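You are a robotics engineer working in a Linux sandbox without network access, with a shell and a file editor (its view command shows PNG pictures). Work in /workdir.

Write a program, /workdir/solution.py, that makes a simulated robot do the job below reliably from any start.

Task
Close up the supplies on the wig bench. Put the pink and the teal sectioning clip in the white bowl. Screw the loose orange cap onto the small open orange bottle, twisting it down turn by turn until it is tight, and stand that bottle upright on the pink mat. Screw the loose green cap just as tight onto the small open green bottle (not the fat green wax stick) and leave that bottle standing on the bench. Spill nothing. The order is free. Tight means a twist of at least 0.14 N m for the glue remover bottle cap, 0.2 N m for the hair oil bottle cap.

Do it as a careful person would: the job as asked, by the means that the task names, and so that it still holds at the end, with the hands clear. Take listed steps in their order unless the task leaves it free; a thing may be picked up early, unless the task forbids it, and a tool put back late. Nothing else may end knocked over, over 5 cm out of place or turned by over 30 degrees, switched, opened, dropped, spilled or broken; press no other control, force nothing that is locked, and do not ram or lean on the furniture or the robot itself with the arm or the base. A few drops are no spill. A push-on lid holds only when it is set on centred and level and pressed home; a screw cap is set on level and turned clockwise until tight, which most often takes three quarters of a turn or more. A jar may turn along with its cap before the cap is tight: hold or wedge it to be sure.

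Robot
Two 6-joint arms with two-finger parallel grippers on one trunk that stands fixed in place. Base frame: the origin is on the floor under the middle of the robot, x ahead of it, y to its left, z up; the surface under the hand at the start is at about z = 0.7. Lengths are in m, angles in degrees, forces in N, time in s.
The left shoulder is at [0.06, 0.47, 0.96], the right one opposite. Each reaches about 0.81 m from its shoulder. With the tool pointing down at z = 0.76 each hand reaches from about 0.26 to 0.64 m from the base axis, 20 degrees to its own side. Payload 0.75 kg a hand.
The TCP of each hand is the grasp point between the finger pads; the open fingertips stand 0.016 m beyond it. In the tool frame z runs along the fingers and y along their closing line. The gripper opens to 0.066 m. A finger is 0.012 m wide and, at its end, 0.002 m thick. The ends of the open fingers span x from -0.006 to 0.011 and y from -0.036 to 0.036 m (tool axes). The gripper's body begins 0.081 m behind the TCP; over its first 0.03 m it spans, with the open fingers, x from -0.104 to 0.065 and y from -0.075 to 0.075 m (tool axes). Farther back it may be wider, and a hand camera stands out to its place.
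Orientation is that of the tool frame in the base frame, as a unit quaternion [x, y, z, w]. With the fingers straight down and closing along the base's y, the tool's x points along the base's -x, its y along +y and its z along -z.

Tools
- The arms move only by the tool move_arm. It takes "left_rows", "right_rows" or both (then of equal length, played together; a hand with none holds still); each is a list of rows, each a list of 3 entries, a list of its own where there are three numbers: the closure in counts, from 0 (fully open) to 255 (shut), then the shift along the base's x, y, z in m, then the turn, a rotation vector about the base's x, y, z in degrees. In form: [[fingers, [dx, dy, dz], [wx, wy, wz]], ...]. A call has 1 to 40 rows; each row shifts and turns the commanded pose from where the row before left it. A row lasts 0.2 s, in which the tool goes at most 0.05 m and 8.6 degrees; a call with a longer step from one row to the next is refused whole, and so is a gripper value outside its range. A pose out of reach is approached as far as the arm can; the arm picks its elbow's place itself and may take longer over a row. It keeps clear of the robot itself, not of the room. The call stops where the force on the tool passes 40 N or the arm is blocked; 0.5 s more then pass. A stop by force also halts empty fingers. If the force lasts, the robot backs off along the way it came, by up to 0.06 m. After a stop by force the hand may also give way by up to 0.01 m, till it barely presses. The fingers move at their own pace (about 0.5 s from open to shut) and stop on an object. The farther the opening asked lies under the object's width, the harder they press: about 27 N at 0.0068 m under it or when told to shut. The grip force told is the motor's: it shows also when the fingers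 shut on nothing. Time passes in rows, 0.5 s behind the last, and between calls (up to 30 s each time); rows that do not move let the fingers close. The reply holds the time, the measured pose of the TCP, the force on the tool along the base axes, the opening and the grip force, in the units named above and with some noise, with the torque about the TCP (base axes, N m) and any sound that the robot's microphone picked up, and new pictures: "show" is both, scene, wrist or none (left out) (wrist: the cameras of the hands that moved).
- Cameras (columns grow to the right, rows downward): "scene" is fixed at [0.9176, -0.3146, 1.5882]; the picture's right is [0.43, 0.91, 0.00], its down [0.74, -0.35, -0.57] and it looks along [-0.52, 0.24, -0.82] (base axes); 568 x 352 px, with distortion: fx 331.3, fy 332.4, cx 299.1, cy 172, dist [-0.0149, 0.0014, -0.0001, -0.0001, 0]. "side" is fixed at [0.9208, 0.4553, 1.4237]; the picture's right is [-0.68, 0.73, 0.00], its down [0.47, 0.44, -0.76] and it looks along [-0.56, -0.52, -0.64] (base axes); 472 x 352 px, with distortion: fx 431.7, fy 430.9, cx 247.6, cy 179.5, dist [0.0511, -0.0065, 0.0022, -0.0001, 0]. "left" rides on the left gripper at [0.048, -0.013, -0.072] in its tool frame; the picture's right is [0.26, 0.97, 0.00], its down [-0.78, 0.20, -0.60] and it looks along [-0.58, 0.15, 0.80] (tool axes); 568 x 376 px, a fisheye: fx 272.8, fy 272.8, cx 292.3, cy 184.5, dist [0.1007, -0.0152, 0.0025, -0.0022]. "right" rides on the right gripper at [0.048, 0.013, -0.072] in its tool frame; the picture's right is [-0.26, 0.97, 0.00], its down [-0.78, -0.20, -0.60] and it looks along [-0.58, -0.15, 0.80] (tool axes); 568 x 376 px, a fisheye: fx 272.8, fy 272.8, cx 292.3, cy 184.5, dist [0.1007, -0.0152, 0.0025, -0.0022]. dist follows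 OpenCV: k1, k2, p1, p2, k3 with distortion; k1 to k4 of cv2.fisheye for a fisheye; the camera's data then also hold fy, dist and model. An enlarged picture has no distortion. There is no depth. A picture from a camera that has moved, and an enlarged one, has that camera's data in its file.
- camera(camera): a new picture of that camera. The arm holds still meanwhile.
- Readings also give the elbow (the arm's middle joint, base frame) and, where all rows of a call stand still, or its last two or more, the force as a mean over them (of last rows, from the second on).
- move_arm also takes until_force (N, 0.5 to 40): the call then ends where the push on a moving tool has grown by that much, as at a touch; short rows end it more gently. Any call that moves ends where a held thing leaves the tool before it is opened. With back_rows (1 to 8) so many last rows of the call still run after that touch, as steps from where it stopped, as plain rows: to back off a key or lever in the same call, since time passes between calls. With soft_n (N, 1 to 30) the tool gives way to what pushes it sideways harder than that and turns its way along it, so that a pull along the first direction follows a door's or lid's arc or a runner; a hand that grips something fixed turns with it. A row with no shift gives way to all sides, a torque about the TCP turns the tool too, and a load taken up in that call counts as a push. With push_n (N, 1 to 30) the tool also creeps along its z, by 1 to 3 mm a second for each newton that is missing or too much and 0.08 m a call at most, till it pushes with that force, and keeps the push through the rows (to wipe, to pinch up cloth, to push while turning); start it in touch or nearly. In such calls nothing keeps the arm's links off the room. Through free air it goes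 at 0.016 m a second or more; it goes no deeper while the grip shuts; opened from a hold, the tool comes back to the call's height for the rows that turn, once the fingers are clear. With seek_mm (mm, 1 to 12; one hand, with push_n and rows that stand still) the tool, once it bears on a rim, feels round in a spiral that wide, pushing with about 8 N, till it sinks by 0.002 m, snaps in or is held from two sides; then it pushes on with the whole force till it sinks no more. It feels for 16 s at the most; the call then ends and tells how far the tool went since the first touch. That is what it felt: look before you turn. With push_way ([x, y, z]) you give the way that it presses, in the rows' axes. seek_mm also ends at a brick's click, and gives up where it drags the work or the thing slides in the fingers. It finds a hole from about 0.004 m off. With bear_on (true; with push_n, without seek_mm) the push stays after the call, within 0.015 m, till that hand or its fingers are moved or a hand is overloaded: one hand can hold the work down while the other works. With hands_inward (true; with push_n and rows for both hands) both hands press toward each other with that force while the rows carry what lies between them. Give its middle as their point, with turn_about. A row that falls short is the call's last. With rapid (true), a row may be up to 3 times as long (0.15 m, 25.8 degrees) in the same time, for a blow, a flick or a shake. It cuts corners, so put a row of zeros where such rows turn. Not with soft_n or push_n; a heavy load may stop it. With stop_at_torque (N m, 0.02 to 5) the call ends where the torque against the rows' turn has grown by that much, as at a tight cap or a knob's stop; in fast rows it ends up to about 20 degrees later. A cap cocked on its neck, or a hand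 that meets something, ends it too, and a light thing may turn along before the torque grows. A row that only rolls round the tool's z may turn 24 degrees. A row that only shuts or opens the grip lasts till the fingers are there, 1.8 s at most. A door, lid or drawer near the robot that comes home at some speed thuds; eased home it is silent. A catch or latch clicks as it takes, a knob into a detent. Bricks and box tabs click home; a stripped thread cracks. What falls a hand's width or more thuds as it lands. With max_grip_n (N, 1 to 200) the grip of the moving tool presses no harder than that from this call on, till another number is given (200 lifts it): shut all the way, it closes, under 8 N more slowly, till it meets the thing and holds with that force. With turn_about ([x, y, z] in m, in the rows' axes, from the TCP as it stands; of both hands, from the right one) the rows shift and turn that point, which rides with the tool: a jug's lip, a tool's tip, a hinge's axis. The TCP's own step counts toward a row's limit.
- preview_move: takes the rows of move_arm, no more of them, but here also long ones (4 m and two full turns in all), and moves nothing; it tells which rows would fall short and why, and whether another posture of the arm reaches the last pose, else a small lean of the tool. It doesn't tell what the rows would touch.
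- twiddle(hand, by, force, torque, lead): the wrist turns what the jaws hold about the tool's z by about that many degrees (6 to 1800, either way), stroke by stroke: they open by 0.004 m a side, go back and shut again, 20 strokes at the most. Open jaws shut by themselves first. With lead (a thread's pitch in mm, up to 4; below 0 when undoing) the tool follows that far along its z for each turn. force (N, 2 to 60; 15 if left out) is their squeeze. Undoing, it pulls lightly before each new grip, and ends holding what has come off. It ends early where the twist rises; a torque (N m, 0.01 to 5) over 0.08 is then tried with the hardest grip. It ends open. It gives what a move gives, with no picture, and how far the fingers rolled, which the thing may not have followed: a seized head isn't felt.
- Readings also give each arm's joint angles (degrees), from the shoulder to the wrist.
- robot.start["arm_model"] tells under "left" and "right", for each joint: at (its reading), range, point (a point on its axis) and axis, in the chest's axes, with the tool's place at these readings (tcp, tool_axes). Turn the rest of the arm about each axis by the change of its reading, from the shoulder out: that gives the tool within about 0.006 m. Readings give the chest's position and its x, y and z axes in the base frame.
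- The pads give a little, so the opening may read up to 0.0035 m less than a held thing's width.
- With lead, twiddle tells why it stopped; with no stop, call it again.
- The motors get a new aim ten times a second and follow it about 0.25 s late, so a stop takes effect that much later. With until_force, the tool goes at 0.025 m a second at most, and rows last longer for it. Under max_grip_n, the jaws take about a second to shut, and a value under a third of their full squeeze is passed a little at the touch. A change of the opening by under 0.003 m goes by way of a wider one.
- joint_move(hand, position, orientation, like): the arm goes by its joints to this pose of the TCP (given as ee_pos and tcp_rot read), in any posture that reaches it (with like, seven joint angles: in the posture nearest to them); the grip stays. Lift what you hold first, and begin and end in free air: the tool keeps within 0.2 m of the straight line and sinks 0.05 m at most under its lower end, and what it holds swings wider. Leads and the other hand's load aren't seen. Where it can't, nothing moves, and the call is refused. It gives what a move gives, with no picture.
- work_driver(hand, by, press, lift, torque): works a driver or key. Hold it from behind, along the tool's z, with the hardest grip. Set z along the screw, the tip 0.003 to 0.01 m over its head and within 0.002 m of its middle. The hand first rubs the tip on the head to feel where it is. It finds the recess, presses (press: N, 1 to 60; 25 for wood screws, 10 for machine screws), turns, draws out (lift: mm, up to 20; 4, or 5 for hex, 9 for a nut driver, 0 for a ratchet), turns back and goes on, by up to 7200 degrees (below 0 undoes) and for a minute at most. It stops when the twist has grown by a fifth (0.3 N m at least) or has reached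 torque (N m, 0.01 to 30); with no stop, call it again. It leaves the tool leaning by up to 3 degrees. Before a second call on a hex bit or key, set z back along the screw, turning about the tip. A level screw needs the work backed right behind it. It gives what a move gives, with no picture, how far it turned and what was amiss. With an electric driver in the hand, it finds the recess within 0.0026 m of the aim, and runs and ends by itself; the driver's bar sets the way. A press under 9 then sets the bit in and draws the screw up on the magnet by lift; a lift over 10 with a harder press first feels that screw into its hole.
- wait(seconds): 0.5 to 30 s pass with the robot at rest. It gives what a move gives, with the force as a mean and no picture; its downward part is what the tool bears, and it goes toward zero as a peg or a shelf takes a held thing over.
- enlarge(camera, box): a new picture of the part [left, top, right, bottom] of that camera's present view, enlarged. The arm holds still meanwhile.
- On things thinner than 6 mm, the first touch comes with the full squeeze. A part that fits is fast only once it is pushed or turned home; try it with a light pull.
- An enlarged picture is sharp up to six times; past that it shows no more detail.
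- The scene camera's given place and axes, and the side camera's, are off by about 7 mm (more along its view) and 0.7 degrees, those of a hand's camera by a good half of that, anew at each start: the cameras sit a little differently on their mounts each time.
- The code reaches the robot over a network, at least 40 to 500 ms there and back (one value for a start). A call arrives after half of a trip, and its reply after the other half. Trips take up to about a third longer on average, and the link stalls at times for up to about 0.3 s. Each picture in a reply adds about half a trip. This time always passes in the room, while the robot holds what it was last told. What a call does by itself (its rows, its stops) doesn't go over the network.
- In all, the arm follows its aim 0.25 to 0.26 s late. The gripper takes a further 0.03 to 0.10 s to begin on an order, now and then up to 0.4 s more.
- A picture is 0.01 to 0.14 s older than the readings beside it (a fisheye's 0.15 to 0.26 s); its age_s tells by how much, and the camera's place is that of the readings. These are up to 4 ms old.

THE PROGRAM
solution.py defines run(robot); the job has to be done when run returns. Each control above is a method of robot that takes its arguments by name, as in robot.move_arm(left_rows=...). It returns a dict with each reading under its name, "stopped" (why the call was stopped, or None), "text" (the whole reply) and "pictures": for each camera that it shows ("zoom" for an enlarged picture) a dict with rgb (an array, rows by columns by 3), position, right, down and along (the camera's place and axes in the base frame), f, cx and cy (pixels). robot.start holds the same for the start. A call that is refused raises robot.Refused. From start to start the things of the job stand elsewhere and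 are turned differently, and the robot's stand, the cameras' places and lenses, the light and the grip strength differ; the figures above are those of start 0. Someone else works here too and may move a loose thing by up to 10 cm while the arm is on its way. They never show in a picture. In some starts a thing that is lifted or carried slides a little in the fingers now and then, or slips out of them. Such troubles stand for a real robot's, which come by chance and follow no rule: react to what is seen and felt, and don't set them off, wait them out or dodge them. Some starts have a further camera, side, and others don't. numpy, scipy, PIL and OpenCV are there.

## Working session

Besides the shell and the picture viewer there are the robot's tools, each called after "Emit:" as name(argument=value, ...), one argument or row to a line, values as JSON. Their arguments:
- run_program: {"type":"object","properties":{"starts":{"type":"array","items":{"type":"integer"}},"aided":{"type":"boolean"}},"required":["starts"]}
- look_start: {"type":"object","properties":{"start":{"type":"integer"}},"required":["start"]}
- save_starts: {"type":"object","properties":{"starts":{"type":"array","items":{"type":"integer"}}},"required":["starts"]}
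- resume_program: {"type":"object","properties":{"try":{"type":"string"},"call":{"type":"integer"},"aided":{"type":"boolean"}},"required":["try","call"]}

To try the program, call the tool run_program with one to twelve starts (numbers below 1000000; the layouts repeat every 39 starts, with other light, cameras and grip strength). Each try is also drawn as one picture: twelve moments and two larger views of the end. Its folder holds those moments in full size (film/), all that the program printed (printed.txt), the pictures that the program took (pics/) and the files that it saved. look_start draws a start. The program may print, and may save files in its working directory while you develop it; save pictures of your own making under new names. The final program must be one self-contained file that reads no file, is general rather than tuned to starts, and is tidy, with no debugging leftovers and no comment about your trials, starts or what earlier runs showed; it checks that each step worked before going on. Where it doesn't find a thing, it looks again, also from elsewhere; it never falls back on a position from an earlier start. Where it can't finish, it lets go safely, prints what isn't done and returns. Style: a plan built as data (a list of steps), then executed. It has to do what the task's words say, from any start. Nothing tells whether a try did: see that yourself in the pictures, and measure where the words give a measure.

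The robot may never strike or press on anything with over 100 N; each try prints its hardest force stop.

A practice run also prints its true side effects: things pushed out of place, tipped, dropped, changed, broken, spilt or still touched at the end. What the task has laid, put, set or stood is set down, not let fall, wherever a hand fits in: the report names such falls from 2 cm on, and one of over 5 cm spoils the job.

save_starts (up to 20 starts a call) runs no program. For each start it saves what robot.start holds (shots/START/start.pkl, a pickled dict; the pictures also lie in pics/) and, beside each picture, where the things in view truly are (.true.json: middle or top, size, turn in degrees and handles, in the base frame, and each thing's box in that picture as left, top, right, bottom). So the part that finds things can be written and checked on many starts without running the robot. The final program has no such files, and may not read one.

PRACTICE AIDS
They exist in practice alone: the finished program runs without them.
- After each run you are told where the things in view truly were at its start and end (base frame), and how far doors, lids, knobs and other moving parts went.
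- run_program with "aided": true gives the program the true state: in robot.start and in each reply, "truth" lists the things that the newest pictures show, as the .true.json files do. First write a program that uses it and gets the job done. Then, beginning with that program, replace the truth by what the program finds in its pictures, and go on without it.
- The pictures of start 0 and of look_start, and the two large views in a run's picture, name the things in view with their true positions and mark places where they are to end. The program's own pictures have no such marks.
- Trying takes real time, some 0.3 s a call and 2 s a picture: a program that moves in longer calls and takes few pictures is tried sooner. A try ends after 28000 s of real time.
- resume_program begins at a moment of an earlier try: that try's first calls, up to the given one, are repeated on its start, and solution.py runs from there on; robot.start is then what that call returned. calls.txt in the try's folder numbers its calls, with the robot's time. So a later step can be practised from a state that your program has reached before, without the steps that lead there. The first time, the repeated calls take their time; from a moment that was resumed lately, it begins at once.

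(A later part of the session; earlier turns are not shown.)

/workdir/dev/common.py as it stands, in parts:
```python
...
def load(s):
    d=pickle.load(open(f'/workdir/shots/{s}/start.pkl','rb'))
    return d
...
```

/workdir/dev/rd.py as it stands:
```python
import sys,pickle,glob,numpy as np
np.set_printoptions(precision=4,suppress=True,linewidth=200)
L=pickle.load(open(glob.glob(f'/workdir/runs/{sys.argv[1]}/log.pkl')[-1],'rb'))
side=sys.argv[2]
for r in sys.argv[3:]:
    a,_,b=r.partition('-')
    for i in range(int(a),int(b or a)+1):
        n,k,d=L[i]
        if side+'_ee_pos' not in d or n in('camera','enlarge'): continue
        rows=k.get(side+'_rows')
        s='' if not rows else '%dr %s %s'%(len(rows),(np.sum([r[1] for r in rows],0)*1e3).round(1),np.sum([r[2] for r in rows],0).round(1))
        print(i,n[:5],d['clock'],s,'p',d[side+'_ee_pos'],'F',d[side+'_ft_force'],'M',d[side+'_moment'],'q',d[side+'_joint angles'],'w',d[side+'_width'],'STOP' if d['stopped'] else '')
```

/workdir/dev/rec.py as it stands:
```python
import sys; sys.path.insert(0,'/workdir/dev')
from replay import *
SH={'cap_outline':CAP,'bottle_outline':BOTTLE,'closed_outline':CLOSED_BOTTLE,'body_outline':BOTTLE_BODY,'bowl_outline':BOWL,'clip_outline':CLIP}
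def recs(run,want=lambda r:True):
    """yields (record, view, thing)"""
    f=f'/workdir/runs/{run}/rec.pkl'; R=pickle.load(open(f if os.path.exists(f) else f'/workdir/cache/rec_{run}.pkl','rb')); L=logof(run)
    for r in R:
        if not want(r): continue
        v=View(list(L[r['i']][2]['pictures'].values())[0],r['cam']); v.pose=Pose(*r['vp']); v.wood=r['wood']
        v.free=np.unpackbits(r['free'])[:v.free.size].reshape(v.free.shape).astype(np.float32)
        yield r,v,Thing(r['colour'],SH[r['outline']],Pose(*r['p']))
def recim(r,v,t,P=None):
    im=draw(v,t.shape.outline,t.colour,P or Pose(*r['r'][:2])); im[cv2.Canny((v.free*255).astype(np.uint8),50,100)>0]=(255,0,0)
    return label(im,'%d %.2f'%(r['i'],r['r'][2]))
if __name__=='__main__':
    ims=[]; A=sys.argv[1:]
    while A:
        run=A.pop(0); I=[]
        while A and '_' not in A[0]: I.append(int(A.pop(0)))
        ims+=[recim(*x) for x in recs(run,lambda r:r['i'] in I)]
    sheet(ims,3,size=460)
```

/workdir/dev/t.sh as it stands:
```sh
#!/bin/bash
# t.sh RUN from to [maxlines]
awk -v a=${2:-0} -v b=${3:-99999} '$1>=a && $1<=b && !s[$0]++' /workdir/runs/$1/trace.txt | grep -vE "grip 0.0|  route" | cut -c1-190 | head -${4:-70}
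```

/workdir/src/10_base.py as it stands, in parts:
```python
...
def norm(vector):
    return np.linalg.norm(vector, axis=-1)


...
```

```bash
cd /workdir && dev/t.sh 035_start167 440 605 | grep -v '  grip' | cut -c1-190 | grep -v "fit (" ; python dev/rd.py 035_start167 left 550-605 | cut -c1-215
```

```text
441   > take right green bottle (-0.0079 0.0000 0.0594 y0 l80)
447    settle (0.2683 -0.1281 0.8005 y103 l80) 0.004 -> None right e[-0.2 -0.8  2.2] 0.1 
452    settle (0.2674 -0.1269 0.7655 y103 l80) 0.003 -> None right e[ 0.5  0.5 -0. ] 0.1 
455    settle (0.2597 -0.0951 0.7599 y103 l80) -> None right e[-0.  -0.7 -0.1] 0.2 
458   > seat left right green cap
458    transfer green cap [[0 (0.2575 -0.0873 0.7936 y103 t0)]] [left] [green bottle] -> [left (0.5675 0.1029 0.7000 y-36 t0) (-0.0013 0.0000 0.0194 y0 l24)]  
458    > take left green cap (-0.0013 0.0000 0.0194 y0 l24)
462     view left -> _ 0.72 [-0.2  0.3  0.1 -0.1 -0.3  0.1] > [-0.3  0.3 -0.  -0.1 -0.3  0.1] s0.6  
466     settle (0.5559 0.1124 0.7513 y-36 l24) 0.003 -> None left e[-2.   2.5  0.9] 0.5 
469     settle (0.5682 0.1036 0.7170 y-36 l24) -> None left e[0.1 0.3 1.6] 0.5 
471    > carry left [[0 (0.2575 -0.0873 0.7936 y103 t0)]] [green bottle]
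477     check_load left -> None  
479    settle (0.2585 -0.0847 0.8308 y-71 l24) 0.003 -> None left e[-1.7  0.3 -1.2] 0.3 
480    cap_over right green cap -> (0.0014 0.0009 0.1092 y-174 t2)  
495    feel (-3.4 -0.3 5.0) (-3.5 3.9 -1.5) (-4.4 2.4 -1.3) (-2.4 4.2 -0.9) (-1.1 3.4 -1.1) (0.7 4.7 -0.9) (0.1 4.1 -1.1) (1.7 4.8 -1.0) (4.6 -3.4 -0.8) (5.4 -2.0 -1.3) (5.6 -2.5 -0.8) (6.8 
498    settle (0.2571 -0.0851 0.8292 y-71 l24) 0.003 -> None left e[ 0.5 -1.3  2.2] 0.5 
499    cap_over right green cap -> (-0.0017 0.0003 0.1109 y-174 t2)  
509    feel (-4.4 -0.7 5.2) (-4.1 5.0 -1.2) (-2.4 0.5 -1.3) (-2.1 2.9 -1.2) (-0.6 -1.0 -1.4) (0.7 3.4 -1.2) (0.8 2.0 -1.3) (2.0 3.3 -1.4) (2.0 -0.7 -5.1) (2.3 -0.3 -10.5)
514   > tighten left right green cap 0.2
514    stroke left green cap -> <13>  
519    view left -> _ 0.76 [ 0.8 -0.6  0.4 -0.1  0.5  0. ] > [ 0.5 -0.4  0.2 -0.1  0.5  0. ] s0.6  
522    uncreep left 0.5 mm elbow 34
523    settle (0.2581 -0.0860 0.8370 y85 l0) 0.003 -> None left e[ 1.  -1.   1.3] 0.4 
526    uncreep left 0.5 mm elbow 34
531    settle (0.2591 -0.0883 0.8048 y85 l-0) -> None left e[0.6 0.3 1.8] 0.2 
533    uncreep left 0.6 mm elbow 37
535    settle (0.2573 -0.0841 0.8001 y85 l0) -> None left e[-0.4  0.9 -2.3] 0.4 
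537    uncreep left 0.9 mm elbow 37
539    settle (0.2578 -0.0872 0.8022 y85 l-0) -> None left e[ 1.8 -1.6  0.8] 0.4 
551    settle (0.2578 -0.0849 0.7985 y85 l0) -> None left e[ 0.2 -0.1 -1. ] 0.1 
566    twists [2, 1, 2, 7, 6, 5, 4, 4, 5, 5, 6, 6, 5, 7, 0, 4, 3, 8, 3, 8, 4] w 0.0222 []
573    settle (0.2576 -0.0838 0.8004 y85 l0) -> None left e[-0.6  1.8 -6.9] 0.4 
576    settle (0.2582 -0.0868 0.8007 y85 l-0) -> None left e[ 0.4 -1.7  0.8] 0.7 
591    twists [6, 3, 5, 3, 12, 9, 6, 9, 6, 7, 4, 7] w 0.0221 []
600    settle (0.2586 -0.0889 0.8019 y85 l-0) -> None left e[-1.5  2.9 -3. ] 0.8 
604    !! move_arm stopped in row 1 (left hand): the force on the tool passed its limit at 40 N (the readings are from after the stop); the commanded pose is now the measured one stopped in 
604    XX settle (0.2585 -0.0879 0.8014 y85 l-0) the left arm stopped in row 1 (left hand): the force on the tool passed its limit at 40 N (the readings are from after the stop)
604  > start_over
550 move_ 630.3 6r [1.  0.8 7.1] [-0.8  1.9 27.2] p [0.2672, -0.0846, 0.7988] F [13.0, -36.0, -5.0] M [0.33, 0.03, -0.05] q [68.8, 62.1, 0.0, 37.4, 2.0, 79.6, 152.7] w 0.044 
551 move_ 631.0 1r [ -2.    1.1 -10.8] [ 0.9  0.2 -0.4] p [0.2674, -0.0838, 0.7994] F [-1.1, 3.1, -1.9] M [-0.13, 0.05, -0.03] q [68.8, 62.0, 0.0, 37.5, 1.9, 79.7, 152.8] w 0.044 
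553 move_ 632.2 1r [0. 0. 0.] [0. 0. 0.] p [0.2676, -0.0839, 0.7995] F [2.4, -5.0, -0.9] M [0.24, -0.04, -0.03] q [68.8, 62.0, 0.0, 37.5, 1.8, 79.7, 152.8] w 0.0222 
554 move_ 633.0 1r [  0.   0. -12.] [0. 0. 0.] p [0.2686, -0.0853, 0.7993] F [-0.5, 0.9, 7.4] M [0.6, 0.24, -0.05] q [68.8, 62.0, 0.0, 37.5, 1.8, 79.2, 152.8] w 0.0222 
555 move_ 633.7 1r [0. 0. 0.] [-0.1 -0.4 -6. ] p [0.2686, -0.0854, 0.7993] F [-13.3, 36.1, 4.3] M [-0.13, -0.02, 0.05] q [68.8, 62.1, 0.0, 37.4, 1.8, 79.3, 147.4] w 0.0222 
556 move_ 634.5 1r [0. 0. 0.] [-0.1 -0.4 -6. ] p [0.2689, -0.0858, 0.7991] F [9.7, -21.9, 9.6] M [0.55, 0.4, 0.04] q [68.8, 62.0, 0.0, 37.5, 1.8, 79.0, 141.2] w 0.0222 
557 move_ 635.3 1r [0. 0. 0.] [-0.1 -0.4 -6. ] p [0.269, -0.0859, 0.7991] F [0.0, 0.5, 5.7] M [0.14, 0.12, 0.05] q [68.8, 62.0, 0.0, 37.6, 1.8, 78.9, 135.2] w 0.0222 
558 move_ 636.0 1r [0. 0. 0.] [-0.1 -0.4 -6. ] p [0.269, -0.0859, 0.799] F [-1.3, 3.5, 6.1] M [0.12, 0.11, 0.04] q [68.8, 61.9, 0.0, 37.6, 1.9, 78.9, 129.3] w 0.0222 
559 move_ 636.8 1r [0. 0. 0.] [-0.1 -0.4 -6. ] p [0.2689, -0.0859, 0.799] F [-0.4, 3.7, 6.0] M [0.17, 0.15, 0.06] q [68.8, 61.9, 0.0, 37.6, 1.9, 78.9, 123.1] w 0.0222 
560 move_ 637.6 1r [0. 0. 0.] [-0.1 -0.4 -6. ] p [0.2689, -0.0859, 0.7989] F [-0.2, 0.8, 5.7] M [0.28, 0.2, -0.01] q [68.8, 62.0, 0.0, 37.6, 1.9, 78.9, 117.0] w 0.0222 
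561 move_ 638.3 1r [0. 0. 0.] [-0.1 -0.4 -6. ] p [0.2689, -0.0858, 0.7988] F [4.9, -7.8, 6.8] M [0.52, 0.35, 0.02] q [68.8, 62.0, 0.0, 37.6, 1.9, 78.9, 111.3] w 0.0222 
562 move_ 639.1 1r [0. 0. 0.] [-0.1 -0.4 -6. ] p [0.269, -0.0858, 0.7988] F [-1.0, 5.4, 5.0] M [0.18, 0.12, 0.02] q [68.8, 61.9, 0.0, 37.7, 1.9, 78.8, 105.0] w 0.0222 
563 move_ 640.0 1r [0. 0. 0.] [-0.1 -0.4 -6. ] p [0.269, -0.0858, 0.7987] F [6.3, -11.9, 7.8] M [0.62, 0.37, 0.05] q [68.8, 62.0, 0.0, 37.7, 1.9, 78.8, 99.1] w 0.0222 
564 move_ 640.7 1r [0. 0. 0.] [-0.1 -0.4 -6. ] p [0.269, -0.0858, 0.7986] F [-0.5, 3.8, 5.3] M [0.24, 0.07, 0.02] q [68.8, 61.9, 0.0, 37.7, 1.9, 78.8, 93.1] w 0.0222 
565 move_ 641.7 1r [0. 0. 0.] [-0.1 -0.4 -6. ] p [0.269, -0.086, 0.7985] F [8.1, -15.4, 9.4] M [0.63, 0.42, 0.05] q [68.8, 62.0, 0.0, 37.7, 1.9, 78.8, 87.0] w 0.0222 
566 move_ 642.4 1r [0. 0. 0.] [-0.1 -0.4 -6. ] p [0.2691, -0.086, 0.7984] F [8.3, -18.6, 7.7] M [0.65, 0.22, 0.02] q [68.8, 61.8, 0.0, 38.1, 1.9, 78.4, 81.2] w 0.0222 
567 move_ 643.2 1r [ 1.9 -1.4 11.6] [-0.8 -0.5  0.6] p [0.2693, -0.0859, 0.7984] F [3.8, -10.2, -0.2] M [-0.09, 0.19, 0.02] q [68.8, 61.7, 0.0, 38.2, 1.8, 78.4, 81.1] w 0.0222 
568 move_ 644.4 1r [0. 0. 0.] [0. 0. 0.] p [0.2698, -0.0856, 0.7986] F [-0.2, 1.2, -0.8] M [0.0, 0.13, -0.02] q [68.8, 61.7, 0.0, 38.2, 1.7, 78.4, 81.2] w 0.0442 
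569 move_ 647.5 13r [-0.4  3.3 14.5] [ 0.   6.1 71.5] p [0.2668, -0.0811, 0.8031] F [1.5, -3.8, -5.1] M [-0.32, -0.11, -0.02] q [68.8, 61.0, 0.0, 38.8, 1.8, 79.8, 152.7] w 0.0442 
570 move_ 648.5 2r [ -1.    1.6 -21.5] [1.4 0.6 0.1] p [0.2675, -0.0825, 0.8043] F [-8.0, 17.6, 2.4] M [0.28, 0.2, -0.03] q [68.8, 61.0, 0.0, 38.5, 1.8, 79.6, 152.9] w 0.0442 
571 move_ 649.4 2r [-0.  -0.5 -2. ] [ 0.  -0.  -0.5] p [0.268, -0.0839, 0.8009] F [-9.3, 22.3, 2.5] M [-0.05, -0.11, 0.01] q [68.8, 61.8, 0.0, 37.6, 1.8, 79.7, 152.5] w 0.0442 
572 move_ 650.4 2r [ 0.5 -2.5 22.7] [-1.6 -0.6  0.2] p [0.2673, -0.0821, 0.8007] F [8.6, -23.8, -4.2] M [-0.07, -0.06, 0.0] q [68.8, 61.5, 0.0, 38.1, 1.8, 79.8, 152.5] w 0.0442 
573 move_ 651.2 1r [ -0.9   1.  -10.6] [ 0.8  0.1 -0.3] p [0.2665, -0.0809, 0.7953] F [12.7, -30.8, -3.5] M [0.32, 0.09, -0.02] q [68.8, 61.5, 0.0, 39.3, 1.8, 78.7, 152.5] w 0.0442 
575 move_ 652.5 3r [-1.8 -2.7 -8.6] [0.5 0.2 0.1] p [0.2677, -0.0864, 0.8036] F [-12.7, 33.4, 0.9] M [-0.31, -0.04, -0.01] q [69.0, 61.9, 0.0, 36.8, 1.6, 79.8, 152.8] w 0.0442 
576 move_ 653.3 1r [ 2.2 -1.  10.4] [-1.  -0.4  0. ] p [0.2679, -0.0872, 0.8034] F [8.7, -23.8, -1.1] M [0.3, 0.01, 0.0] q [69.0, 62.0, 0.0, 36.7, 1.7, 79.7, 152.8] w 0.0442 
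578 move_ 655.0 1r [0. 0. 0.] [0. 0. 0.] p [0.268, -0.087, 0.8025] F [11.5, -28.6, -0.3] M [0.39, 0.0, -0.03] q [69.0, 62.0, 0.0, 36.9, 1.6, 79.6, 152.8] w 0.0221 
579 move_ 655.7 1r [  0.   0. -12.] [0. 0. 0.] p [0.2684, -0.0874, 0.8023] F [3.2, -6.3, 5.3] M [0.36, 0.14, -0.01] q [68.9, 61.4, 0.0, 38.1, 1.7, 78.4, 152.7] w 0.0221 
580 move_ 656.5 1r [0. 0. 0.] [-0.  -0.4 -6. ] p [0.2683, -0.0874, 0.8023] F [-8.5, 20.2, 4.4] M [-0.04, -0.01, 0.06] q [68.9, 61.4, 0.0, 38.1, 1.8, 78.4, 147.2] w 0.0221 
581 move_ 657.4 1r [0. 0. 0.] [-0.  -0.4 -6. ] p [0.2681, -0.0874, 0.8023] F [-4.4, 11.0, 5.5] M [0.24, 0.21, 0.02] q [68.9, 61.5, 0.0, 37.9, 1.8, 78.6, 141.3] w 0.0221 
582 move_ 658.2 1r [0. 0. 0.] [-0.  -0.4 -6. ] p [0.2679, -0.0874, 0.8022] F [-2.9, 9.2, 5.4] M [0.26, 0.19, 0.04] q [68.9, 61.5, 0.0, 37.8, 1.8, 78.7, 135.1] w 0.0221 
583 move_ 659.2 1r [0. 0. 0.] [-0.  -0.4 -6. ] p [0.2681, -0.0876, 0.8019] F [8.6, -20.1, 9.6] M [0.63, 0.32, 0.01] q [69.0, 61.5, 0.0, 37.9, 1.7, 78.6, 129.2] w 0.0221 
584 move_ 660.1 1r [0. 0. 0.] [-0.  -0.4 -6. ] p [0.268, -0.0875, 0.8019] F [-4.4, 11.9, 6.5] M [0.17, 0.16, 0.11] q [68.9, 61.4, 0.0, 38.0, 1.8, 78.5, 122.9] w 0.0221 
585 move_ 661.0 1r [0. 0. 0.] [-0.  -0.4 -6. ] p [0.2679, -0.0874, 0.8017] F [-1.0, 1.6, 6.3] M [0.24, 0.18, 0.08] q [69.0, 61.5, 0.0, 38.1, 1.8, 78.5, 117.2] w 0.0221 
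586 move_ 661.9 1r [0. 0. 0.] [-0.  -0.4 -6. ] p [0.2679, -0.0873, 0.8017] F [-0.1, -1.0, 6.6] M [0.29, 0.2, 0.05] q [68.9, 61.5, 0.0, 38.1, 1.9, 78.5, 110.8] w 0.0221 
587 move_ 662.7 1r [0. 0. 0.] [-0.  -0.4 -6. ] p [0.2678, -0.0872, 0.8015] F [8.3, -20.9, 6.9] M [0.62, 0.51, 0.06] q [68.9, 61.4, 0.0, 38.3, 1.8, 78.3, 105.3] w 0.0221 
588 move_ 663.6 1r [0. 0. 0.] [-0.  -0.4 -6. ] p [0.2678, -0.0871, 0.8014] F [-2.2, 3.6, 4.1] M [0.12, 0.05, 0.06] q [68.9, 61.3, 0.0, 38.5, 1.8, 78.2, 98.9] w 0.0221 
589 move_ 664.3 1r [0. 0. 0.] [-0.  -0.4 -6. ] p [0.2677, -0.087, 0.8018] F [-12.5, 33.8, 2.6] M [-0.2, 0.21, 0.07] q [68.9, 61.5, 0.0, 38.1, 1.8, 78.6, 93.2] w 0.0221 
590 move_ 665.1 1r [0. 0. 0.] [-0.  -0.4 -6. ] p [0.2679, -0.0871, 0.8016] F [5.3, -16.6, 8.9] M [0.74, 0.3, 0.01] q [68.9, 61.6, 0.0, 37.9, 1.8, 78.7, 86.8] w 0.0221 
591 move_ 666.0 1r [0. 0. 0.] [-0.  -0.4 -6. ] p [0.268, -0.0869, 0.8015] F [-5.2, 13.9, 3.5] M [0.18, 0.09, 0.06] q [68.9, 61.3, 0.0, 38.6, 1.8, 78.2, 81.0] w 0.0221 
592 move_ 666.8 1r [ 0.3 -0.6  9.9] [-0.5 -0.2  0.2] p [0.2677, -0.0859, 0.8018] F [-13.4, 35.7, 0.6] M [-0.38, 0.04, 0.0] q [68.9, 61.2, 0.0, 38.5, 1.8, 78.5, 81.0] w 0.0221 
593 move_ 667.8 1r [0. 0. 0.] [0. 0. 0.] p [0.2683, -0.0878, 0.8018] F [6.5, -17.4, -0.7] M [0.3, 0.1, -0.02] q [68.9, 61.3, 0.0, 38.4, 1.8, 78.0, 81.1] w 0.0442 
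594 move_ 670.9 13r [ 0.1  1.4 -9.6] [ 2.6  4.9 71.9] p [0.2687, -0.0886, 0.8015] F [-3.5, 8.6, 0.9] M [-0.22, -0.14, -0.05] q [68.9, 63.6, 0.0, 33.9, 1.9, 81.5, 152.4] w 0.0442 
595 move_ 672.0 2r [-1.9 -3.1 24. ] [-1.6 -0.6  0.1] p [0.2677, -0.0852, 0.8036] F [14.1, -35.1, -4.2] M [0.3, 0.02, -0.06] q [68.9, 63.3, 0.0, 34.1, 1.9, 82.4, 152.8] w 0.0442 
596 move_ 673.0 2r [ -0.4   2.1 -21.7] [ 1.5  0.2 -0.8] p [0.2685, -0.0864, 0.802] F [-11.2, 30.0, 0.2] M [-0.34, -0.05, 0.04] q [68.9, 62.9, 0.0, 35.2, 1.7, 81.1, 152.7] w 0.0442 
597 move_ 673.9 2r [-0.3 -1.8 -0.3] [-0.3 -0.   0.5] p [0.2691, -0.0887, 0.805] F [-12.4, 33.5, 0.1] M [-0.34, -0.04, 0.0] q [68.9, 63.1, 0.0, 34.1, 1.7, 81.5, 152.7] w 0.0442 
598 move_ 674.9 2r [-1.8  0.8 -1.2] [0.3 0.5 0.2] p [0.2677, -0.089, 0.8053] F [-6.0, 19.9, 1.5] M [-0.29, -0.25, -0.04] q [69.0, 63.2, 0.0, 34.0, 1.9, 81.6, 152.8] w 0.0442 
599 move_ 675.8 2r [ 5.  -0.4 23.4] [-1.5 -0.6  0.4] p [0.2675, -0.0861, 0.8039] F [10.3, -27.3, -6.3] M [-0.27, -0.24, -0.03] q [68.9, 63.1, 0.0, 34.3, 1.9, 82.1, 153.1] w 0.0442 
600 move_ 676.6 1r [ -2.6   1.5 -12.4] [ 1.1  0.4 -0.2] p [0.2665, -0.0848, 0.8008] F [11.7, -28.0, -2.9] M [0.34, 0.0, -0.03] q [68.9, 63.1, 0.0, 35.1, 2.0, 81.6, 153.1] w 0.0442 
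602 move_ 677.9 2r [ 3.7 -6.1 17.6] [-2.3 -1.3 -0.5] p [0.269, -0.0894, 0.8084] F [-3.1, 8.1, -7.3] M [-0.27, -0.02, 0.03] q [68.9, 62.9, 0.0, 33.9, 1.8, 81.7, 153.0] w 0.0442 
603 move_ 678.8 2r [-0.8  1.9 -4.3] [ 0.4  0.2 -0.1] p [0.269, -0.0894, 0.8065] F [14.8, -37.5, -3.6] M [0.29, 0.27, 0.04] q [68.9, 62.8, 0.0, 34.5, 1.8, 81.1, 152.8] w 0.0442 
604 move_ 679.5 2r [ -4.2   9.  -30. ] [3.3 1.6 0. ] p [0.2689, -0.089, 0.8063] F [-10.2, 25.4, -1.0] M [-0.31, -0.09, -0.01] q [68.9, 62.7, 0.0, 34.6, 1.7, 81.2, 152.8] w 0.0442 STOP
605 move_ 680.5 1r [0. 0. 0.] [0. 0. 0.] p [0.2688, -0.0888, 0.8067] F [-8.6, 23.7, -1.2] M [-0.33, -0.08, 0.05] q [68.9, 62.8, 0.0, 34.6, 1.7, 81.3, 152.8] w 0.0642 
```

```bash
cd /workdir && cat > dev/shake.py <<'E'
import sys,pickle,glob,os,numpy as np
out={}
for f in sorted(glob.glob('/workdir/runs/03[1-9]_start*/log.pkl')):
    c=f'/workdir/cache/rd_{f.split("/")[-2]}.pkl'
    if not os.path.exists(c):
        L=pickle.load(open(f,'rb'))
        pickle.dump([(n,k,{a:b for a,b in d.items() if a not in('pictures','text','truth')}) for n,k,d in L],open(c,'wb'))
    L=pickle.load(open(c,'rb'))
    for side in ('left','right'):
        D=np.array([[d[side+'_joint angles'][3],np.linalg.norm(d[side+'_ft_force'])] for n,k,d in L if side+'_rows' in k and side+'_ft_force' in d])
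        s=''
        for a,b in ((0,30),(30,35),(35,40),(40,45),(45,50),(50,60),(60,80),(80,180)):
            m=(D[:,0]>=a)&(D[:,0]<b)
            s+=' %3d:%2.0f/%2.0f'%(m.sum(),np.median(D[m,1]),D[m,1].max()) if m.any() else ' '*10
        if D[:,0].min()<50: print(f.split('/')[-2][2:].replace('start','').ljust(6),side[0],s)
E
echo "         <30      30-35     35-40     40-45    45-50     50-60     60-80    >80"; python dev/shake.py
```

```text
         <30      30-35     35-40     40-45    45-50     50-60     60-80    >80
1_102  r                      112:17/37 110:15/35  15:17/33  42:18/29  95:13/27 152: 9/37
1_80   l                       19:17/33 107:16/33   7:16/21  19:13/25 162:11/24  55: 8/18
1_80   r                                  5:24/34   5:32/33   6: 6/29  15:10/26  47: 8/20
1_87   l    3:26/33   5:23/33 162:15/38  40:16/34   1:28/28  34:17/32  63:14/30  52:12/22
1_95   l    3:16/29   4:11/30  77:19/38  15:21/33  75:16/32  46:13/36  31:18/26  75:11/26
1_96   l             16:22/34  74:14/37  26:17/34  86:14/34  34:17/28  54:17/27  57: 8/21
1_98   l                       23:18/37  89:13/37  65:17/34  59:14/33  83:18/29  64:11/29
2_120  l                                 18:10/32 198:14/35  10:15/31  43:15/28  84: 8/24
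2_120  r                        2:17/21  10:24/34   1:34/34   6:10/30  16: 9/29  55: 9/21
2_123  l                                  4: 8/21  13:12/23 189:13/37  68:16/29  60:12/22
2_123  r                        1:32/32   2:11/13   6:13/29   7:18/30  19:15/30  52: 8/22
2_130  l                                  6:13/27  89:15/35 133: 9/33  84:10/27  51:11/22
2_130  r                                  3:23/33            19:14/28  14:20/29  75: 8/21
2_132  l                        1:28/28  58:15/37  90:14/32  73:13/32  64:17/26  86:11/23
2_132  r                        7:32/36  11:24/32   6:29/35  17:19/33  51:15/27  63: 8/25
2_136  l             15:22/32  90:17/34 157:13/34  23:22/31  18:20/33 105:13/25  80:10/20
2_136  r                                  9: 6/31  11:21/31   3:14/16  12:16/23  89: 9/22
2_138  l              9:12/28 123:19/40  32:21/35  73:20/36  69:18/31  57:15/30  59:11/23
2_138  r                        1:34/34   2:14/21   9:20/31   4:19/29   2:17/23 187: 9/22
2_139  l    1:35/35   3:24/33  25:15/39  80:16/38  56:15/34  64:11/33  52:12/29  72: 9/23
2_139  r                                  8:13/31   8:28/34  12:14/28   4:17/23  59: 7/19
2_140  l    1:10/10  12:13/36  65:10/39  87:13/38  10:19/36  14:14/32  67:16/28  85:10/22
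2_140  r                        1:20/20  34:20/37  20:13/34  28:21/31  35:13/28  63: 8/23
2_143  l              1: 8/ 8 109:17/35  79:15/35   8:13/33  19:16/28  92:12/28  78: 9/19
2_143  r              1:21/21   2:30/35                                25:15/26  77: 7/20
3_144  l             11:22/32  59:19/37 151:16/37   3:28/35  29:16/31  77:15/28  90: 9/22
3_145  l                                 15:10/33 122:17/35  73:15/32  40:17/25  67:10/22
3_145  r                                  3:30/33  11:22/34  26:22/33  32:22/29  81: 9/24
3_146  l                                 11:20/29  93:15/32 111:13/28  62:11/24 100:10/20
3_146  r                                           12:16/37   5:26/32  10:19/28  39: 8/22
3_148  l              2:22/34  39:20/40  64:15/36   3:23/31  40:11/31  43:14/30 194:10/22
3_148  r                        2:20/28  13:16/36   3:15/29            14:14/22  60: 8/21
3_150  l              1: 8/ 8  59:17/32  71:14/35  70:11/32   2:14/23  53:14/24  78:10/21
3_150  r              3:27/33                       7:18/29  38:18/28  25:19/25  41: 7/21
3_151  l              3:28/33            48:14/36 146:16/35  11:12/30  97:11/27 118:11/23
3_151  r                                            1:30/30   9: 9/31   5:23/27  50: 7/21
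3_154  l                                  4:25/30   4:18/28 203:12/32  68:12/27  73:10/20
3_154  r                                  4:17/32   3:22/27  12:16/28  20:15/30  44: 7/23
3_155  l                       49:14/34 130:15/33  12:13/32            84:14/27 101: 8/21
3_155  r                        4:28/33             1:22/22  20:16/30  44:12/30  42:12/22
3_175  l    1:30/30             7:22/32  98:13/34  94:12/31  28:14/30  92:13/31  81:10/20
3_175  r                                  3: 9/22  12:11/29  15:16/29  11:20/27  72: 8/31
3_179  l              2:10/10 121:21/37  56:16/39  10:16/36  21:18/32  49:15/29  96: 9/24
3_179  r                                  4:12/28   5:19/31  16:22/34   6:14/25  58: 8/20
4_151  l    3: 4/15            25:16/36  92:17/39  77:19/37  10:17/31  58:11/28  75:10/22
4_151  r                        3:26/33            11:23/33  14:14/28   5:23/27  64: 8/21
4_156  l              1: 9/ 9 129:19/37  36:22/35  10:20/33  34:18/27  61:15/28  83:10/21
4_156  r              2:16/31   1:35/35                      17: 8/30   9:23/29  78: 6/21
4_157  l                                  4:18/29  35:12/30  66: 8/29 135:11/27  91:10/22
4_157  r                                            4:13/28  14:17/28  30:13/29  52: 9/25
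4_158  l    3: 8/ 9   7: 8/35  59:17/36  47:15/32   5:17/26  40:14/28 203:13/26  71: 8/19
4_158  r                                           14:10/33   4:21/30   4:16/23  55: 9/21
4_160  r                                  3:10/34  94:10/37  97:11/31 106:12/28 130:11/24
4_175  l    7:20/32  48:22/34  47:14/31  27: 8/34  73:14/31  33:14/25  30:14/22  84: 8/20
4_175  r              3:19/21                       3: 8/30   8:18/33  12: 9/24  98: 9/23
5_161  l                       64:17/37 130:15/37            33:14/32  85:15/30  45:11/22
5_163  l    1:30/30  89:21/40  73:17/37  50:21/37  16:18/32  20:19/30  89:15/28  81: 8/22
5_164  r              2:31/34  82:16/36  25:18/36   3: 8/32  32:16/30 220:11/29 191:11/23
5_165  l              4:29/33  22:17/34 157:19/37  36:16/36  22:20/29  66:15/29  72:12/22
5_166  l                       81:18/36 112:16/36  11:15/34  60:16/33  80:14/28  53: 9/20
5_166  r                        1:34/34   2:17/23   6:12/31   6:17/31            72: 8/22
5_167  l    1:10/10  51:19/40  80:13/39  49:15/38  10:10/31 102:12/32 137:15/30  77: 9/22
5_168  l                        3:17/31   1: 7/ 7 159:14/33  50:20/31  59:15/26 102:11/21
5_170  r                                  5:15/32  98:14/31 114:14/33 133:14/30 127:10/23
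5_172  r                        4:27/33 159:18/37  19:20/33  17:18/27  91:14/28 136: 9/23
5_173  l                       16:28/37 123:18/37  61:13/34  61:18/33  35:15/26  65:12/23
5_174  l    2: 7/11  31:21/40 116:15/35  56:18/37            19:17/29  75:14/26  47: 9/21
5_174  r                                  3:19/20   1:10/10  18:10/31  12:21/30  73: 8/26
5_176  l                      100:21/40  12:21/35  85:14/36  11:13/30  76:13/30  72:11/23
5_176  r                                            1:13/13  11:10/30   8:23/28 134: 8/23
```

```bash
cd /workdir && for s in 173 166 172; do echo == $s; grep -B10 -A12 -m1 XX runs/035_start$s/trace.txt | grep -v '  grip' | cut -c1-170; done
```

```text
== 173
254    fit (0.4302 0.0231 0.7846 y83 t0) [6] -> [(0.4316 0.0200 0.7862 y83 t0) 0.788] left orange cap  
257    settle (0.4318 0.0210 0.8042 y107 l-0) -> None left e[ 0.1 -1.2  0.5] 0.5 
258    fit (0.4316 0.0200 0.7846 y83 t0) [6] -> [(0.4302 0.0232 0.7830 y83 t0) 0.95] left orange cap  
271    settle (0.4303 0.0242 0.8010 y107 l0) -> None left e[ 0.2  2.  -4.6] 0.4 
272    fit (0.4302 0.0232 0.7846 y83 t0) [6] -> [(0.4315 0.0201 0.7860 y83 t0) 0.755] left orange cap  
274    settle (0.4317 0.0211 0.8040 y107 l-0) -> None left e[ 0.4 -0.6  0.6] 0.1 
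275    fit (0.4315 0.0201 0.7846 y83 t0) [6] -> [(0.4300 0.0231 0.7831 y83 t0) 0.969] left orange cap  
276    uncreep left 1.5 mm elbow 41
277    settle (0.4301 0.0240 0.8011 y107 l0) -> None left e[-1.5  1.  -6.9] 0.7 
278    fit (0.4300 0.0231 0.7846 y83 t0) [6] -> [(0.4315 0.0199 0.7864 y83 t0) 0.774] left orange cap  
278    XX tighten left right orange cap 0.14 the left hand does not come to rest round the orange cap
278  > start_over
283   route left (0.3701 0.3571 1.0200 y-20 l-10) -> [(0.4208 0.0353 0.8574 y107 l1) (0.3955 0.1962 0.9387 y39 l-4) (0.3701 0.3571 1.0200 y-20 l-10) (0.3701 0.3571 1.0200
286   > let_stand right
294   > look_round
295    view scene -> _  
296    view left -> _ 0.79 [-0.   0.6 -0.3 -0.1 -0.2 -0.1] > [-0.1  0.6 -0.3 -0.1 -0.2 -0.1] s0.5  
297    view right -> _ 0.72 [-0.7  1.4  0.2 -0.3 -0.1 -0. ] > [-0.6  1.3  0.3 -0.3 -0.1  0. ] s0.9  
== 166
38   cord_in -> <16>  
38  > bring pink clip [96] white bowl
38   transfer pink clip [96] [left right] [] -> [left (0.2707 0.2300 0.7000 y26 t0) (-0.0090 0.0000 0.0185 y0 l0)]  
38   > take left pink clip (-0.0090 0.0000 0.0185 y0 l0)
41    view left -> _ 0.55 [ 0.1  0.6 -0.3 -0.1  0.1  0.1] > [ 0.1  0.5 -0.2 -0.1  0.1  0.1] s-0.2  
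42    fit (0.2707 0.2300 0.7000 y26 t0) [6] -> [(0.2711 0.2301 0.7008 y26 t0) 0.981] left pink clip  
45    settle (0.2630 0.2262 0.7535 y26 l0) 0.003 -> None left e[ 1.7 -1.1  0.1] 0.4 
46    fit (0.2711 0.2301 0.7000 y26 t0) [6] -> [(0.2711 0.2301 0.7000 y26 t0) 0] left pink clip  
46    XX take left pink clip (-0.0090 0.0000 0.0185 y0 l0) the pink clip does not show where it should be
46  > start_over
53   > look_round
54    view scene -> _  
55    view left -> _ 0.79 [ 0.4 -0.1  0.1  0.  -0.1  0.1] > [ 0.1 -0.3  0.1  0.  -0.1  0. ] s-0.2  
56    view right -> _ 0.86 [ 0.7 -0.1 -0.3 -0.2  0.3  0.1] > [ 0.5  0.3 -0.3 -0.2  0.2  0.1] s-1.4  
57    fit (0.3378 0.0210 0.7000 y0 t0) [6] 0.05 -> [(0.3379 0.0214 0.7021 y0 t1) 1] right white bowl  
58    fit (0.5385 0.2226 0.7000 y0 t0) [6] 0.05 -> [(0.5385 0.2227 0.6993 y0 t1) 0.983] scene orange bottle  
59    fit (0.4690 0.0421 0.7000 y0 t0) [6] 0.05 -> [(0.4690 0.0421 0.6992 y0 t1) 0.966] scene green bottle  
60    fit (0.5955 0.1846 0.7000 y-0 t0) [6] 0.05 -> [(0.5955 0.1846 0.6997 y-0 t0) 1] scene orange cap  
== 172
38  > bring pink clip [96] white bowl
38   transfer pink clip [96] [left right] [] -> [right (0.4264 0.0561 0.7000 y-120 t0) (0.0037 -0.0022 0.0216 y-180 l15)]  4s
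38   > take right pink clip (0.0037 -0.0022 0.0216 y-180 l15)
43    view right -> _ 0.46 [ 3.6 -0.1 -0.2 -0.7  0.3 -0.1] > [ 0.1  0.5  0.3 -0.2  0.2 -0. ] s-0.2  
44    fit (0.4264 0.0561 0.7000 y-120 t0) [6] -> [(0.4272 0.0582 0.7006 y-120 t0) 0.942] right pink clip  
47    settle (0.4128 0.0519 0.7546 y60 l15) 0.003 -> None right e[1.4 0.6 2. ] 0.3 
48    fit (0.4272 0.0582 0.7000 y-120 t0) [6] -> [(0.4250 0.0609 0.6989 y-122 t0) 0.325] right pink clip  
48    XX take right pink clip (0.0037 -0.0022 0.0216 y-180 l15) the pink clip does not show where it should be
48  > start_over
55   > look_round
56    view scene -> _  
57    view left -> _ 0.19   
58    view right -> _ 0.74 [ 0.1  0.4  0.   0.  -0.2  0.1] > [ 0.2  0.2  0.1 -0.  -0.2  0.1] s-0.3  
59    fit (0.3725 -0.1133 0.7000 y0 t0) [6] 0.05 -> [(0.3726 -0.1132 0.7003 y0 t0) 1] scene white bowl  
60    fit (0.5447 -0.1379 0.7000 y0 t0) [6] 0.05 -> [(0.5447 -0.1379 0.6995 y0 t1) 0.975] scene orange bottle  
61    fit (0.5025 -0.2742 0.7000 y-0 t0) [6] 0.05 -> [(0.5012 -0.2744 0.6992 y-0 t1) 0.996] right green bottle  
62    fit (0.6905 -0.2044 0.7000 y-0 t0) [6] 0.05 -> [(0.6886 -0.2051 0.6992 y-0 t0) 1] right orange cap  
```

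```bash
cd /workdir && for s in 166 172; do dev/t.sh 035_start$s 60 70 | grep "pink clip" | head -3 | cut -c1-150; done; dev/t.sh 035_start173 235 256 | cut -c1-150; python dev/rd.py 035_start173 left 250-279 | cut -c1-215 | sed 's/M \[[^]]*\]//'; python dev/rec.py 035_start173 254 258 272 275 278
```

```text
63    fit (0.2711 0.2301 0.7000 y26 t0) [6] 0.05 -> [(0.2711 0.2301 0.7000 y26 t0) 0] left pink clip  
64    fit (0.2711 0.2301 0.7000 y26 t0) [6] 0.05 -> [(0.2711 0.2301 0.7000 y26 t0) 0] scene pink clip  
65    fit (0.2820 0.1530 0.7000 y35 t0) [6] 0.05 -> [(0.2787 0.1531 0.6983 y34 t0) 0.904] left pink clip  
65    fit (0.4272 0.0582 0.7000 y-120 t0) [6] 0.05 -> [(0.4136 0.0479 0.7000 y59 t0) 0.451] scene pink clip  
66    fit (0.3960 0.0240 0.7000 y65 t0) [6] 0.05 -> [(0.3919 0.0122 0.6998 y-121 t0) 0.731] scene pink clip  
66  > untangle pink clip
235   > tighten left right orange cap 0.14
235    stroke left orange cap -> <19>  
240    view left -> _ 0.77 [ 1.7 -1.5  1.1 -0.4  0.5  0.1] > [ 0.9 -1.   0.6 -0.4  0.4  0.1] s0.5  
241    fit (0.4303 0.0210 0.7846 y83 t0) [6] -> [(0.4316 0.0212 0.7856 y83 t0) 0.962] left orange cap  
243    uncreep left 0.9 mm elbow 39
244    settle (0.4317 0.0222 0.8376 y107 l0) 0.003 -> None left e[ 1.3  1.7 -2.5] 0.4 
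245    fit (0.4316 0.0212 0.7846 y83 t0) [6] -> [(0.4320 0.0201 0.7870 y83 t0) 0.98] left orange cap  
248    settle (0.4321 0.0211 0.8050 y107 l-0) -> None left e[ 0.3 -0.4  1.7] 0.2 
249    fit (0.4320 0.0201 0.7846 y83 t0) [6] -> [(0.4302 0.0231 0.7830 y83 t0) 0.985] left orange cap  
253    settle (0.4303 0.0240 0.8010 y107 l0) -> None left e[-0.3  1.1 -2.9] 0.3 
254    fit (0.4302 0.0231 0.7846 y83 t0) [6] -> [(0.4316 0.0200 0.7862 y83 t0) 0.788] left orange cap  
250 move_ 320.9 3r [0.3 1.9 7.9] [-0.5 -0.9  0. ] p [0.4377, 0.0203, 0.8037] F [23.1, -27.7, -4.4]  q [49.1, 58.9, 0.0, 42.8, 2.7, 76.7, 152.6] w 0.044 
251 move_ 322.0 2r [ -6.    4.2 -27.8] [1.7 2.2 0.4] p [0.4356, 0.0215, 0.7963] F [-21.9, 24.2, 1.1]  q [49.1, 59.7, 0.0, 42.6, 3.0, 76.9, 152.7] w 0.044 
252 move_ 323.0 2r [ 4.6 -3.5 23.8] [-1.5 -1.8 -0.1] p [0.4367, 0.0219, 0.7987] F [18.5, -20.1, -5.3]  q [49.1, 59.4, 0.0, 42.8, 2.7, 76.7, 152.7] w 0.044 
253 move_ 324.1 1r [-0.2  1.  -7.6] [ 0.5  0.5 -0.3] p [0.4363, 0.0221, 0.7975] F [-6.3, 5.6, -4.4]  q [49.1, 59.3, 0.0, 43.2, 2.7, 76.5, 152.7] w 0.044 
255 move_ 325.7 3r [-1.2 -4.5 -2.5] [0.2 0.6 0.1] p [0.439, 0.0171, 0.8091] F [-21.4, 26.4, -0.1]  q [49.1, 59.8, 0.0, 39.9, 2.8, 78.6, 152.9] w 0.044 
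256 move_ 326.7 2r [-2.5  2.7 -8.6] [ 0.5  0.5 -0.5] p [0.4378, 0.017, 0.8044] F [7.0, -7.6, 3.7]  q [49.2, 60.1, 0.0, 40.3, 3.0, 78.2, 152.7] w 0.044 
257 move_ 327.6 1r [ 4.2 -2.4 14.2] [-1.1 -1.1  0.3] p [0.4382, 0.0168, 0.8042] F [10.0, -11.3, 0.3]  q [49.2, 60.1, 0.0, 40.3, 2.9, 78.0, 152.6] w 0.044 
259 move_ 328.8 1r [0. 0. 0.] [ 0.  -0.2 -3. ] p [0.4381, 0.0167, 0.8043] F [-1.8, 1.6, -1.8]  q [49.2, 60.1, 0.0, 40.4, 3.0, 77.9, 149.8] w 0.044 
260 move_ 329.8 1r [0. 0. 0.] [ 0.  -0.2 -3. ] p [0.4383, 0.0172, 0.8044] F [3.1, -1.8, -0.7]  q [49.2, 60.1, 0.0, 40.3, 2.8, 78.1, 146.9] w 0.044 
261 move_ 330.6 1r [0. 0. 0.] [ 0.  -0.2 -3. ] p [0.4381, 0.0168, 0.8028] F [11.7, -12.4, -1.6]  q [49.2, 60.1, 0.0, 40.6, 2.9, 77.7, 143.8] w 0.044 
262 move_ 331.5 1r [0. 0. 0.] [ 0.  -0.2 -3. ] p [0.4378, 0.0167, 0.8029] F [-5.6, 6.6, -2.7]  q [49.2, 60.1, 0.0, 40.7, 3.0, 77.7, 140.7] w 0.044 
263 move_ 332.4 1r [0. 0. 0.] [ 0.  -0.2 -3. ] p [0.4387, 0.0162, 0.8067] F [-16.6, 20.2, -1.4]  q [49.2, 60.0, 0.0, 40.0, 2.8, 78.3, 137.9] w 0.044 
264 move_ 333.2 1r [0. 0. 0.] [ 0.  -0.2 -3. ] p [0.4385, 0.0164, 0.8042] F [16.7, -18.8, -0.4]  q [49.2, 60.1, 0.0, 40.4, 2.9, 77.8, 134.6] w 0.044 
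265 move_ 334.2 1r [0. 0. 0.] [ 0.  -0.2 -3. ] p [0.4387, 0.017, 0.8041] F [1.0, -0.6, -1.1]  q [49.2, 60.0, 0.0, 40.4, 2.8, 77.9, 131.9] w 0.044 
266 move_ 335.1 1r [0. 0. 0.] [ 0.  -0.2 -3. ] p [0.4385, 0.0167, 0.8041] F [-2.3, 1.4, -0.5]  q [49.2, 60.0, 0.0, 40.5, 2.9, 77.9, 128.7] w 0.044 
267 move_ 335.9 1r [0. 0. 0.] [ 0.  -0.2 -3. ] p [0.4386, 0.0165, 0.8043] F [10.0, -12.6, -0.4]  q [49.2, 60.0, 0.0, 40.4, 2.9, 77.8, 125.7] w 0.044 
268 move_ 337.8 6r [1.6 4.4 7.1] [-0.7  1.8 27.5] p [0.4372, 0.0222, 0.8017] F [20.8, -24.6, -5.6]  q [49.1, 58.8, 0.0, 43.5, 2.5, 76.4, 152.5] w 0.044 
269 move_ 338.9 2r [ -2.4   2.1 -22.4] [1.2 1.3 0.2] p [0.4374, 0.0233, 0.8006] F [-13.8, 15.1, 1.7]  q [48.9, 58.7, 0.0, 43.8, 2.8, 76.2, 152.6] w 0.044 
270 move_ 339.9 2r [-2.8 -3.1 -0.8] [ 0.1  0.1 -0.3] p [0.4369, 0.0214, 0.7989] F [-21.4, 25.1, 0.5]  q [49.0, 59.2, 0.0, 43.1, 2.8, 76.4, 153.1] w 0.044 
271 move_ 340.8 1r [ 3.1  0.4 10.2] [-0.7 -0.7  0. ] p [0.4368, 0.0231, 0.7958] F [9.2, -9.2, -2.5]  q [49.0, 59.2, 0.0, 43.7, 2.5, 76.0, 153.1] w 0.044 
273 move_ 342.4 3r [-2.1 -3.5 -5.6] [ 0.6  0.8 -0.8] p [0.4383, 0.0183, 0.802] F [-21.8, 25.7, 1.3]  q [49.2, 60.3, 0.0, 40.4, 2.6, 78.1, 152.9] w 0.044 
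274 move_ 343.2 1r [3.2 0.4 9.6] [-0.6 -0.8  0.4] p [0.4383, 0.0175, 0.804] F [-16.9, 19.2, -1.4]  q [49.2, 60.3, 0.0, 39.9, 2.7, 78.5, 152.9] w 0.044 
276 move_ 344.6 2r [1.  3.  7.9] [-0.7 -0.7  0.1] p [0.4363, 0.0198, 0.7995] F [24.4, -28.1, -4.6]  q [49.2, 60.0, 0.0, 41.4, 2.7, 77.8, 152.9] w 0.044 
277 move_ 345.6 1r [-3.1 -0.2 -9.4] [ 0.9  0.7 -0.1] p [0.4349, 0.022, 0.7936] F [1.4, -2.6, -5.8]  q [49.2, 59.9, 0.0, 42.7, 2.7, 76.8, 152.7] w 0.044 
279 move_ 347.0 1r [0. 0. 0.] [0. 0. 0.] p [0.4347, 0.0225, 0.794] F [-5.4, 7.1, -6.0]  q [49.2, 59.9, 0.0, 42.6, 2.6, 77.1, 152.6] w 0.064 
```

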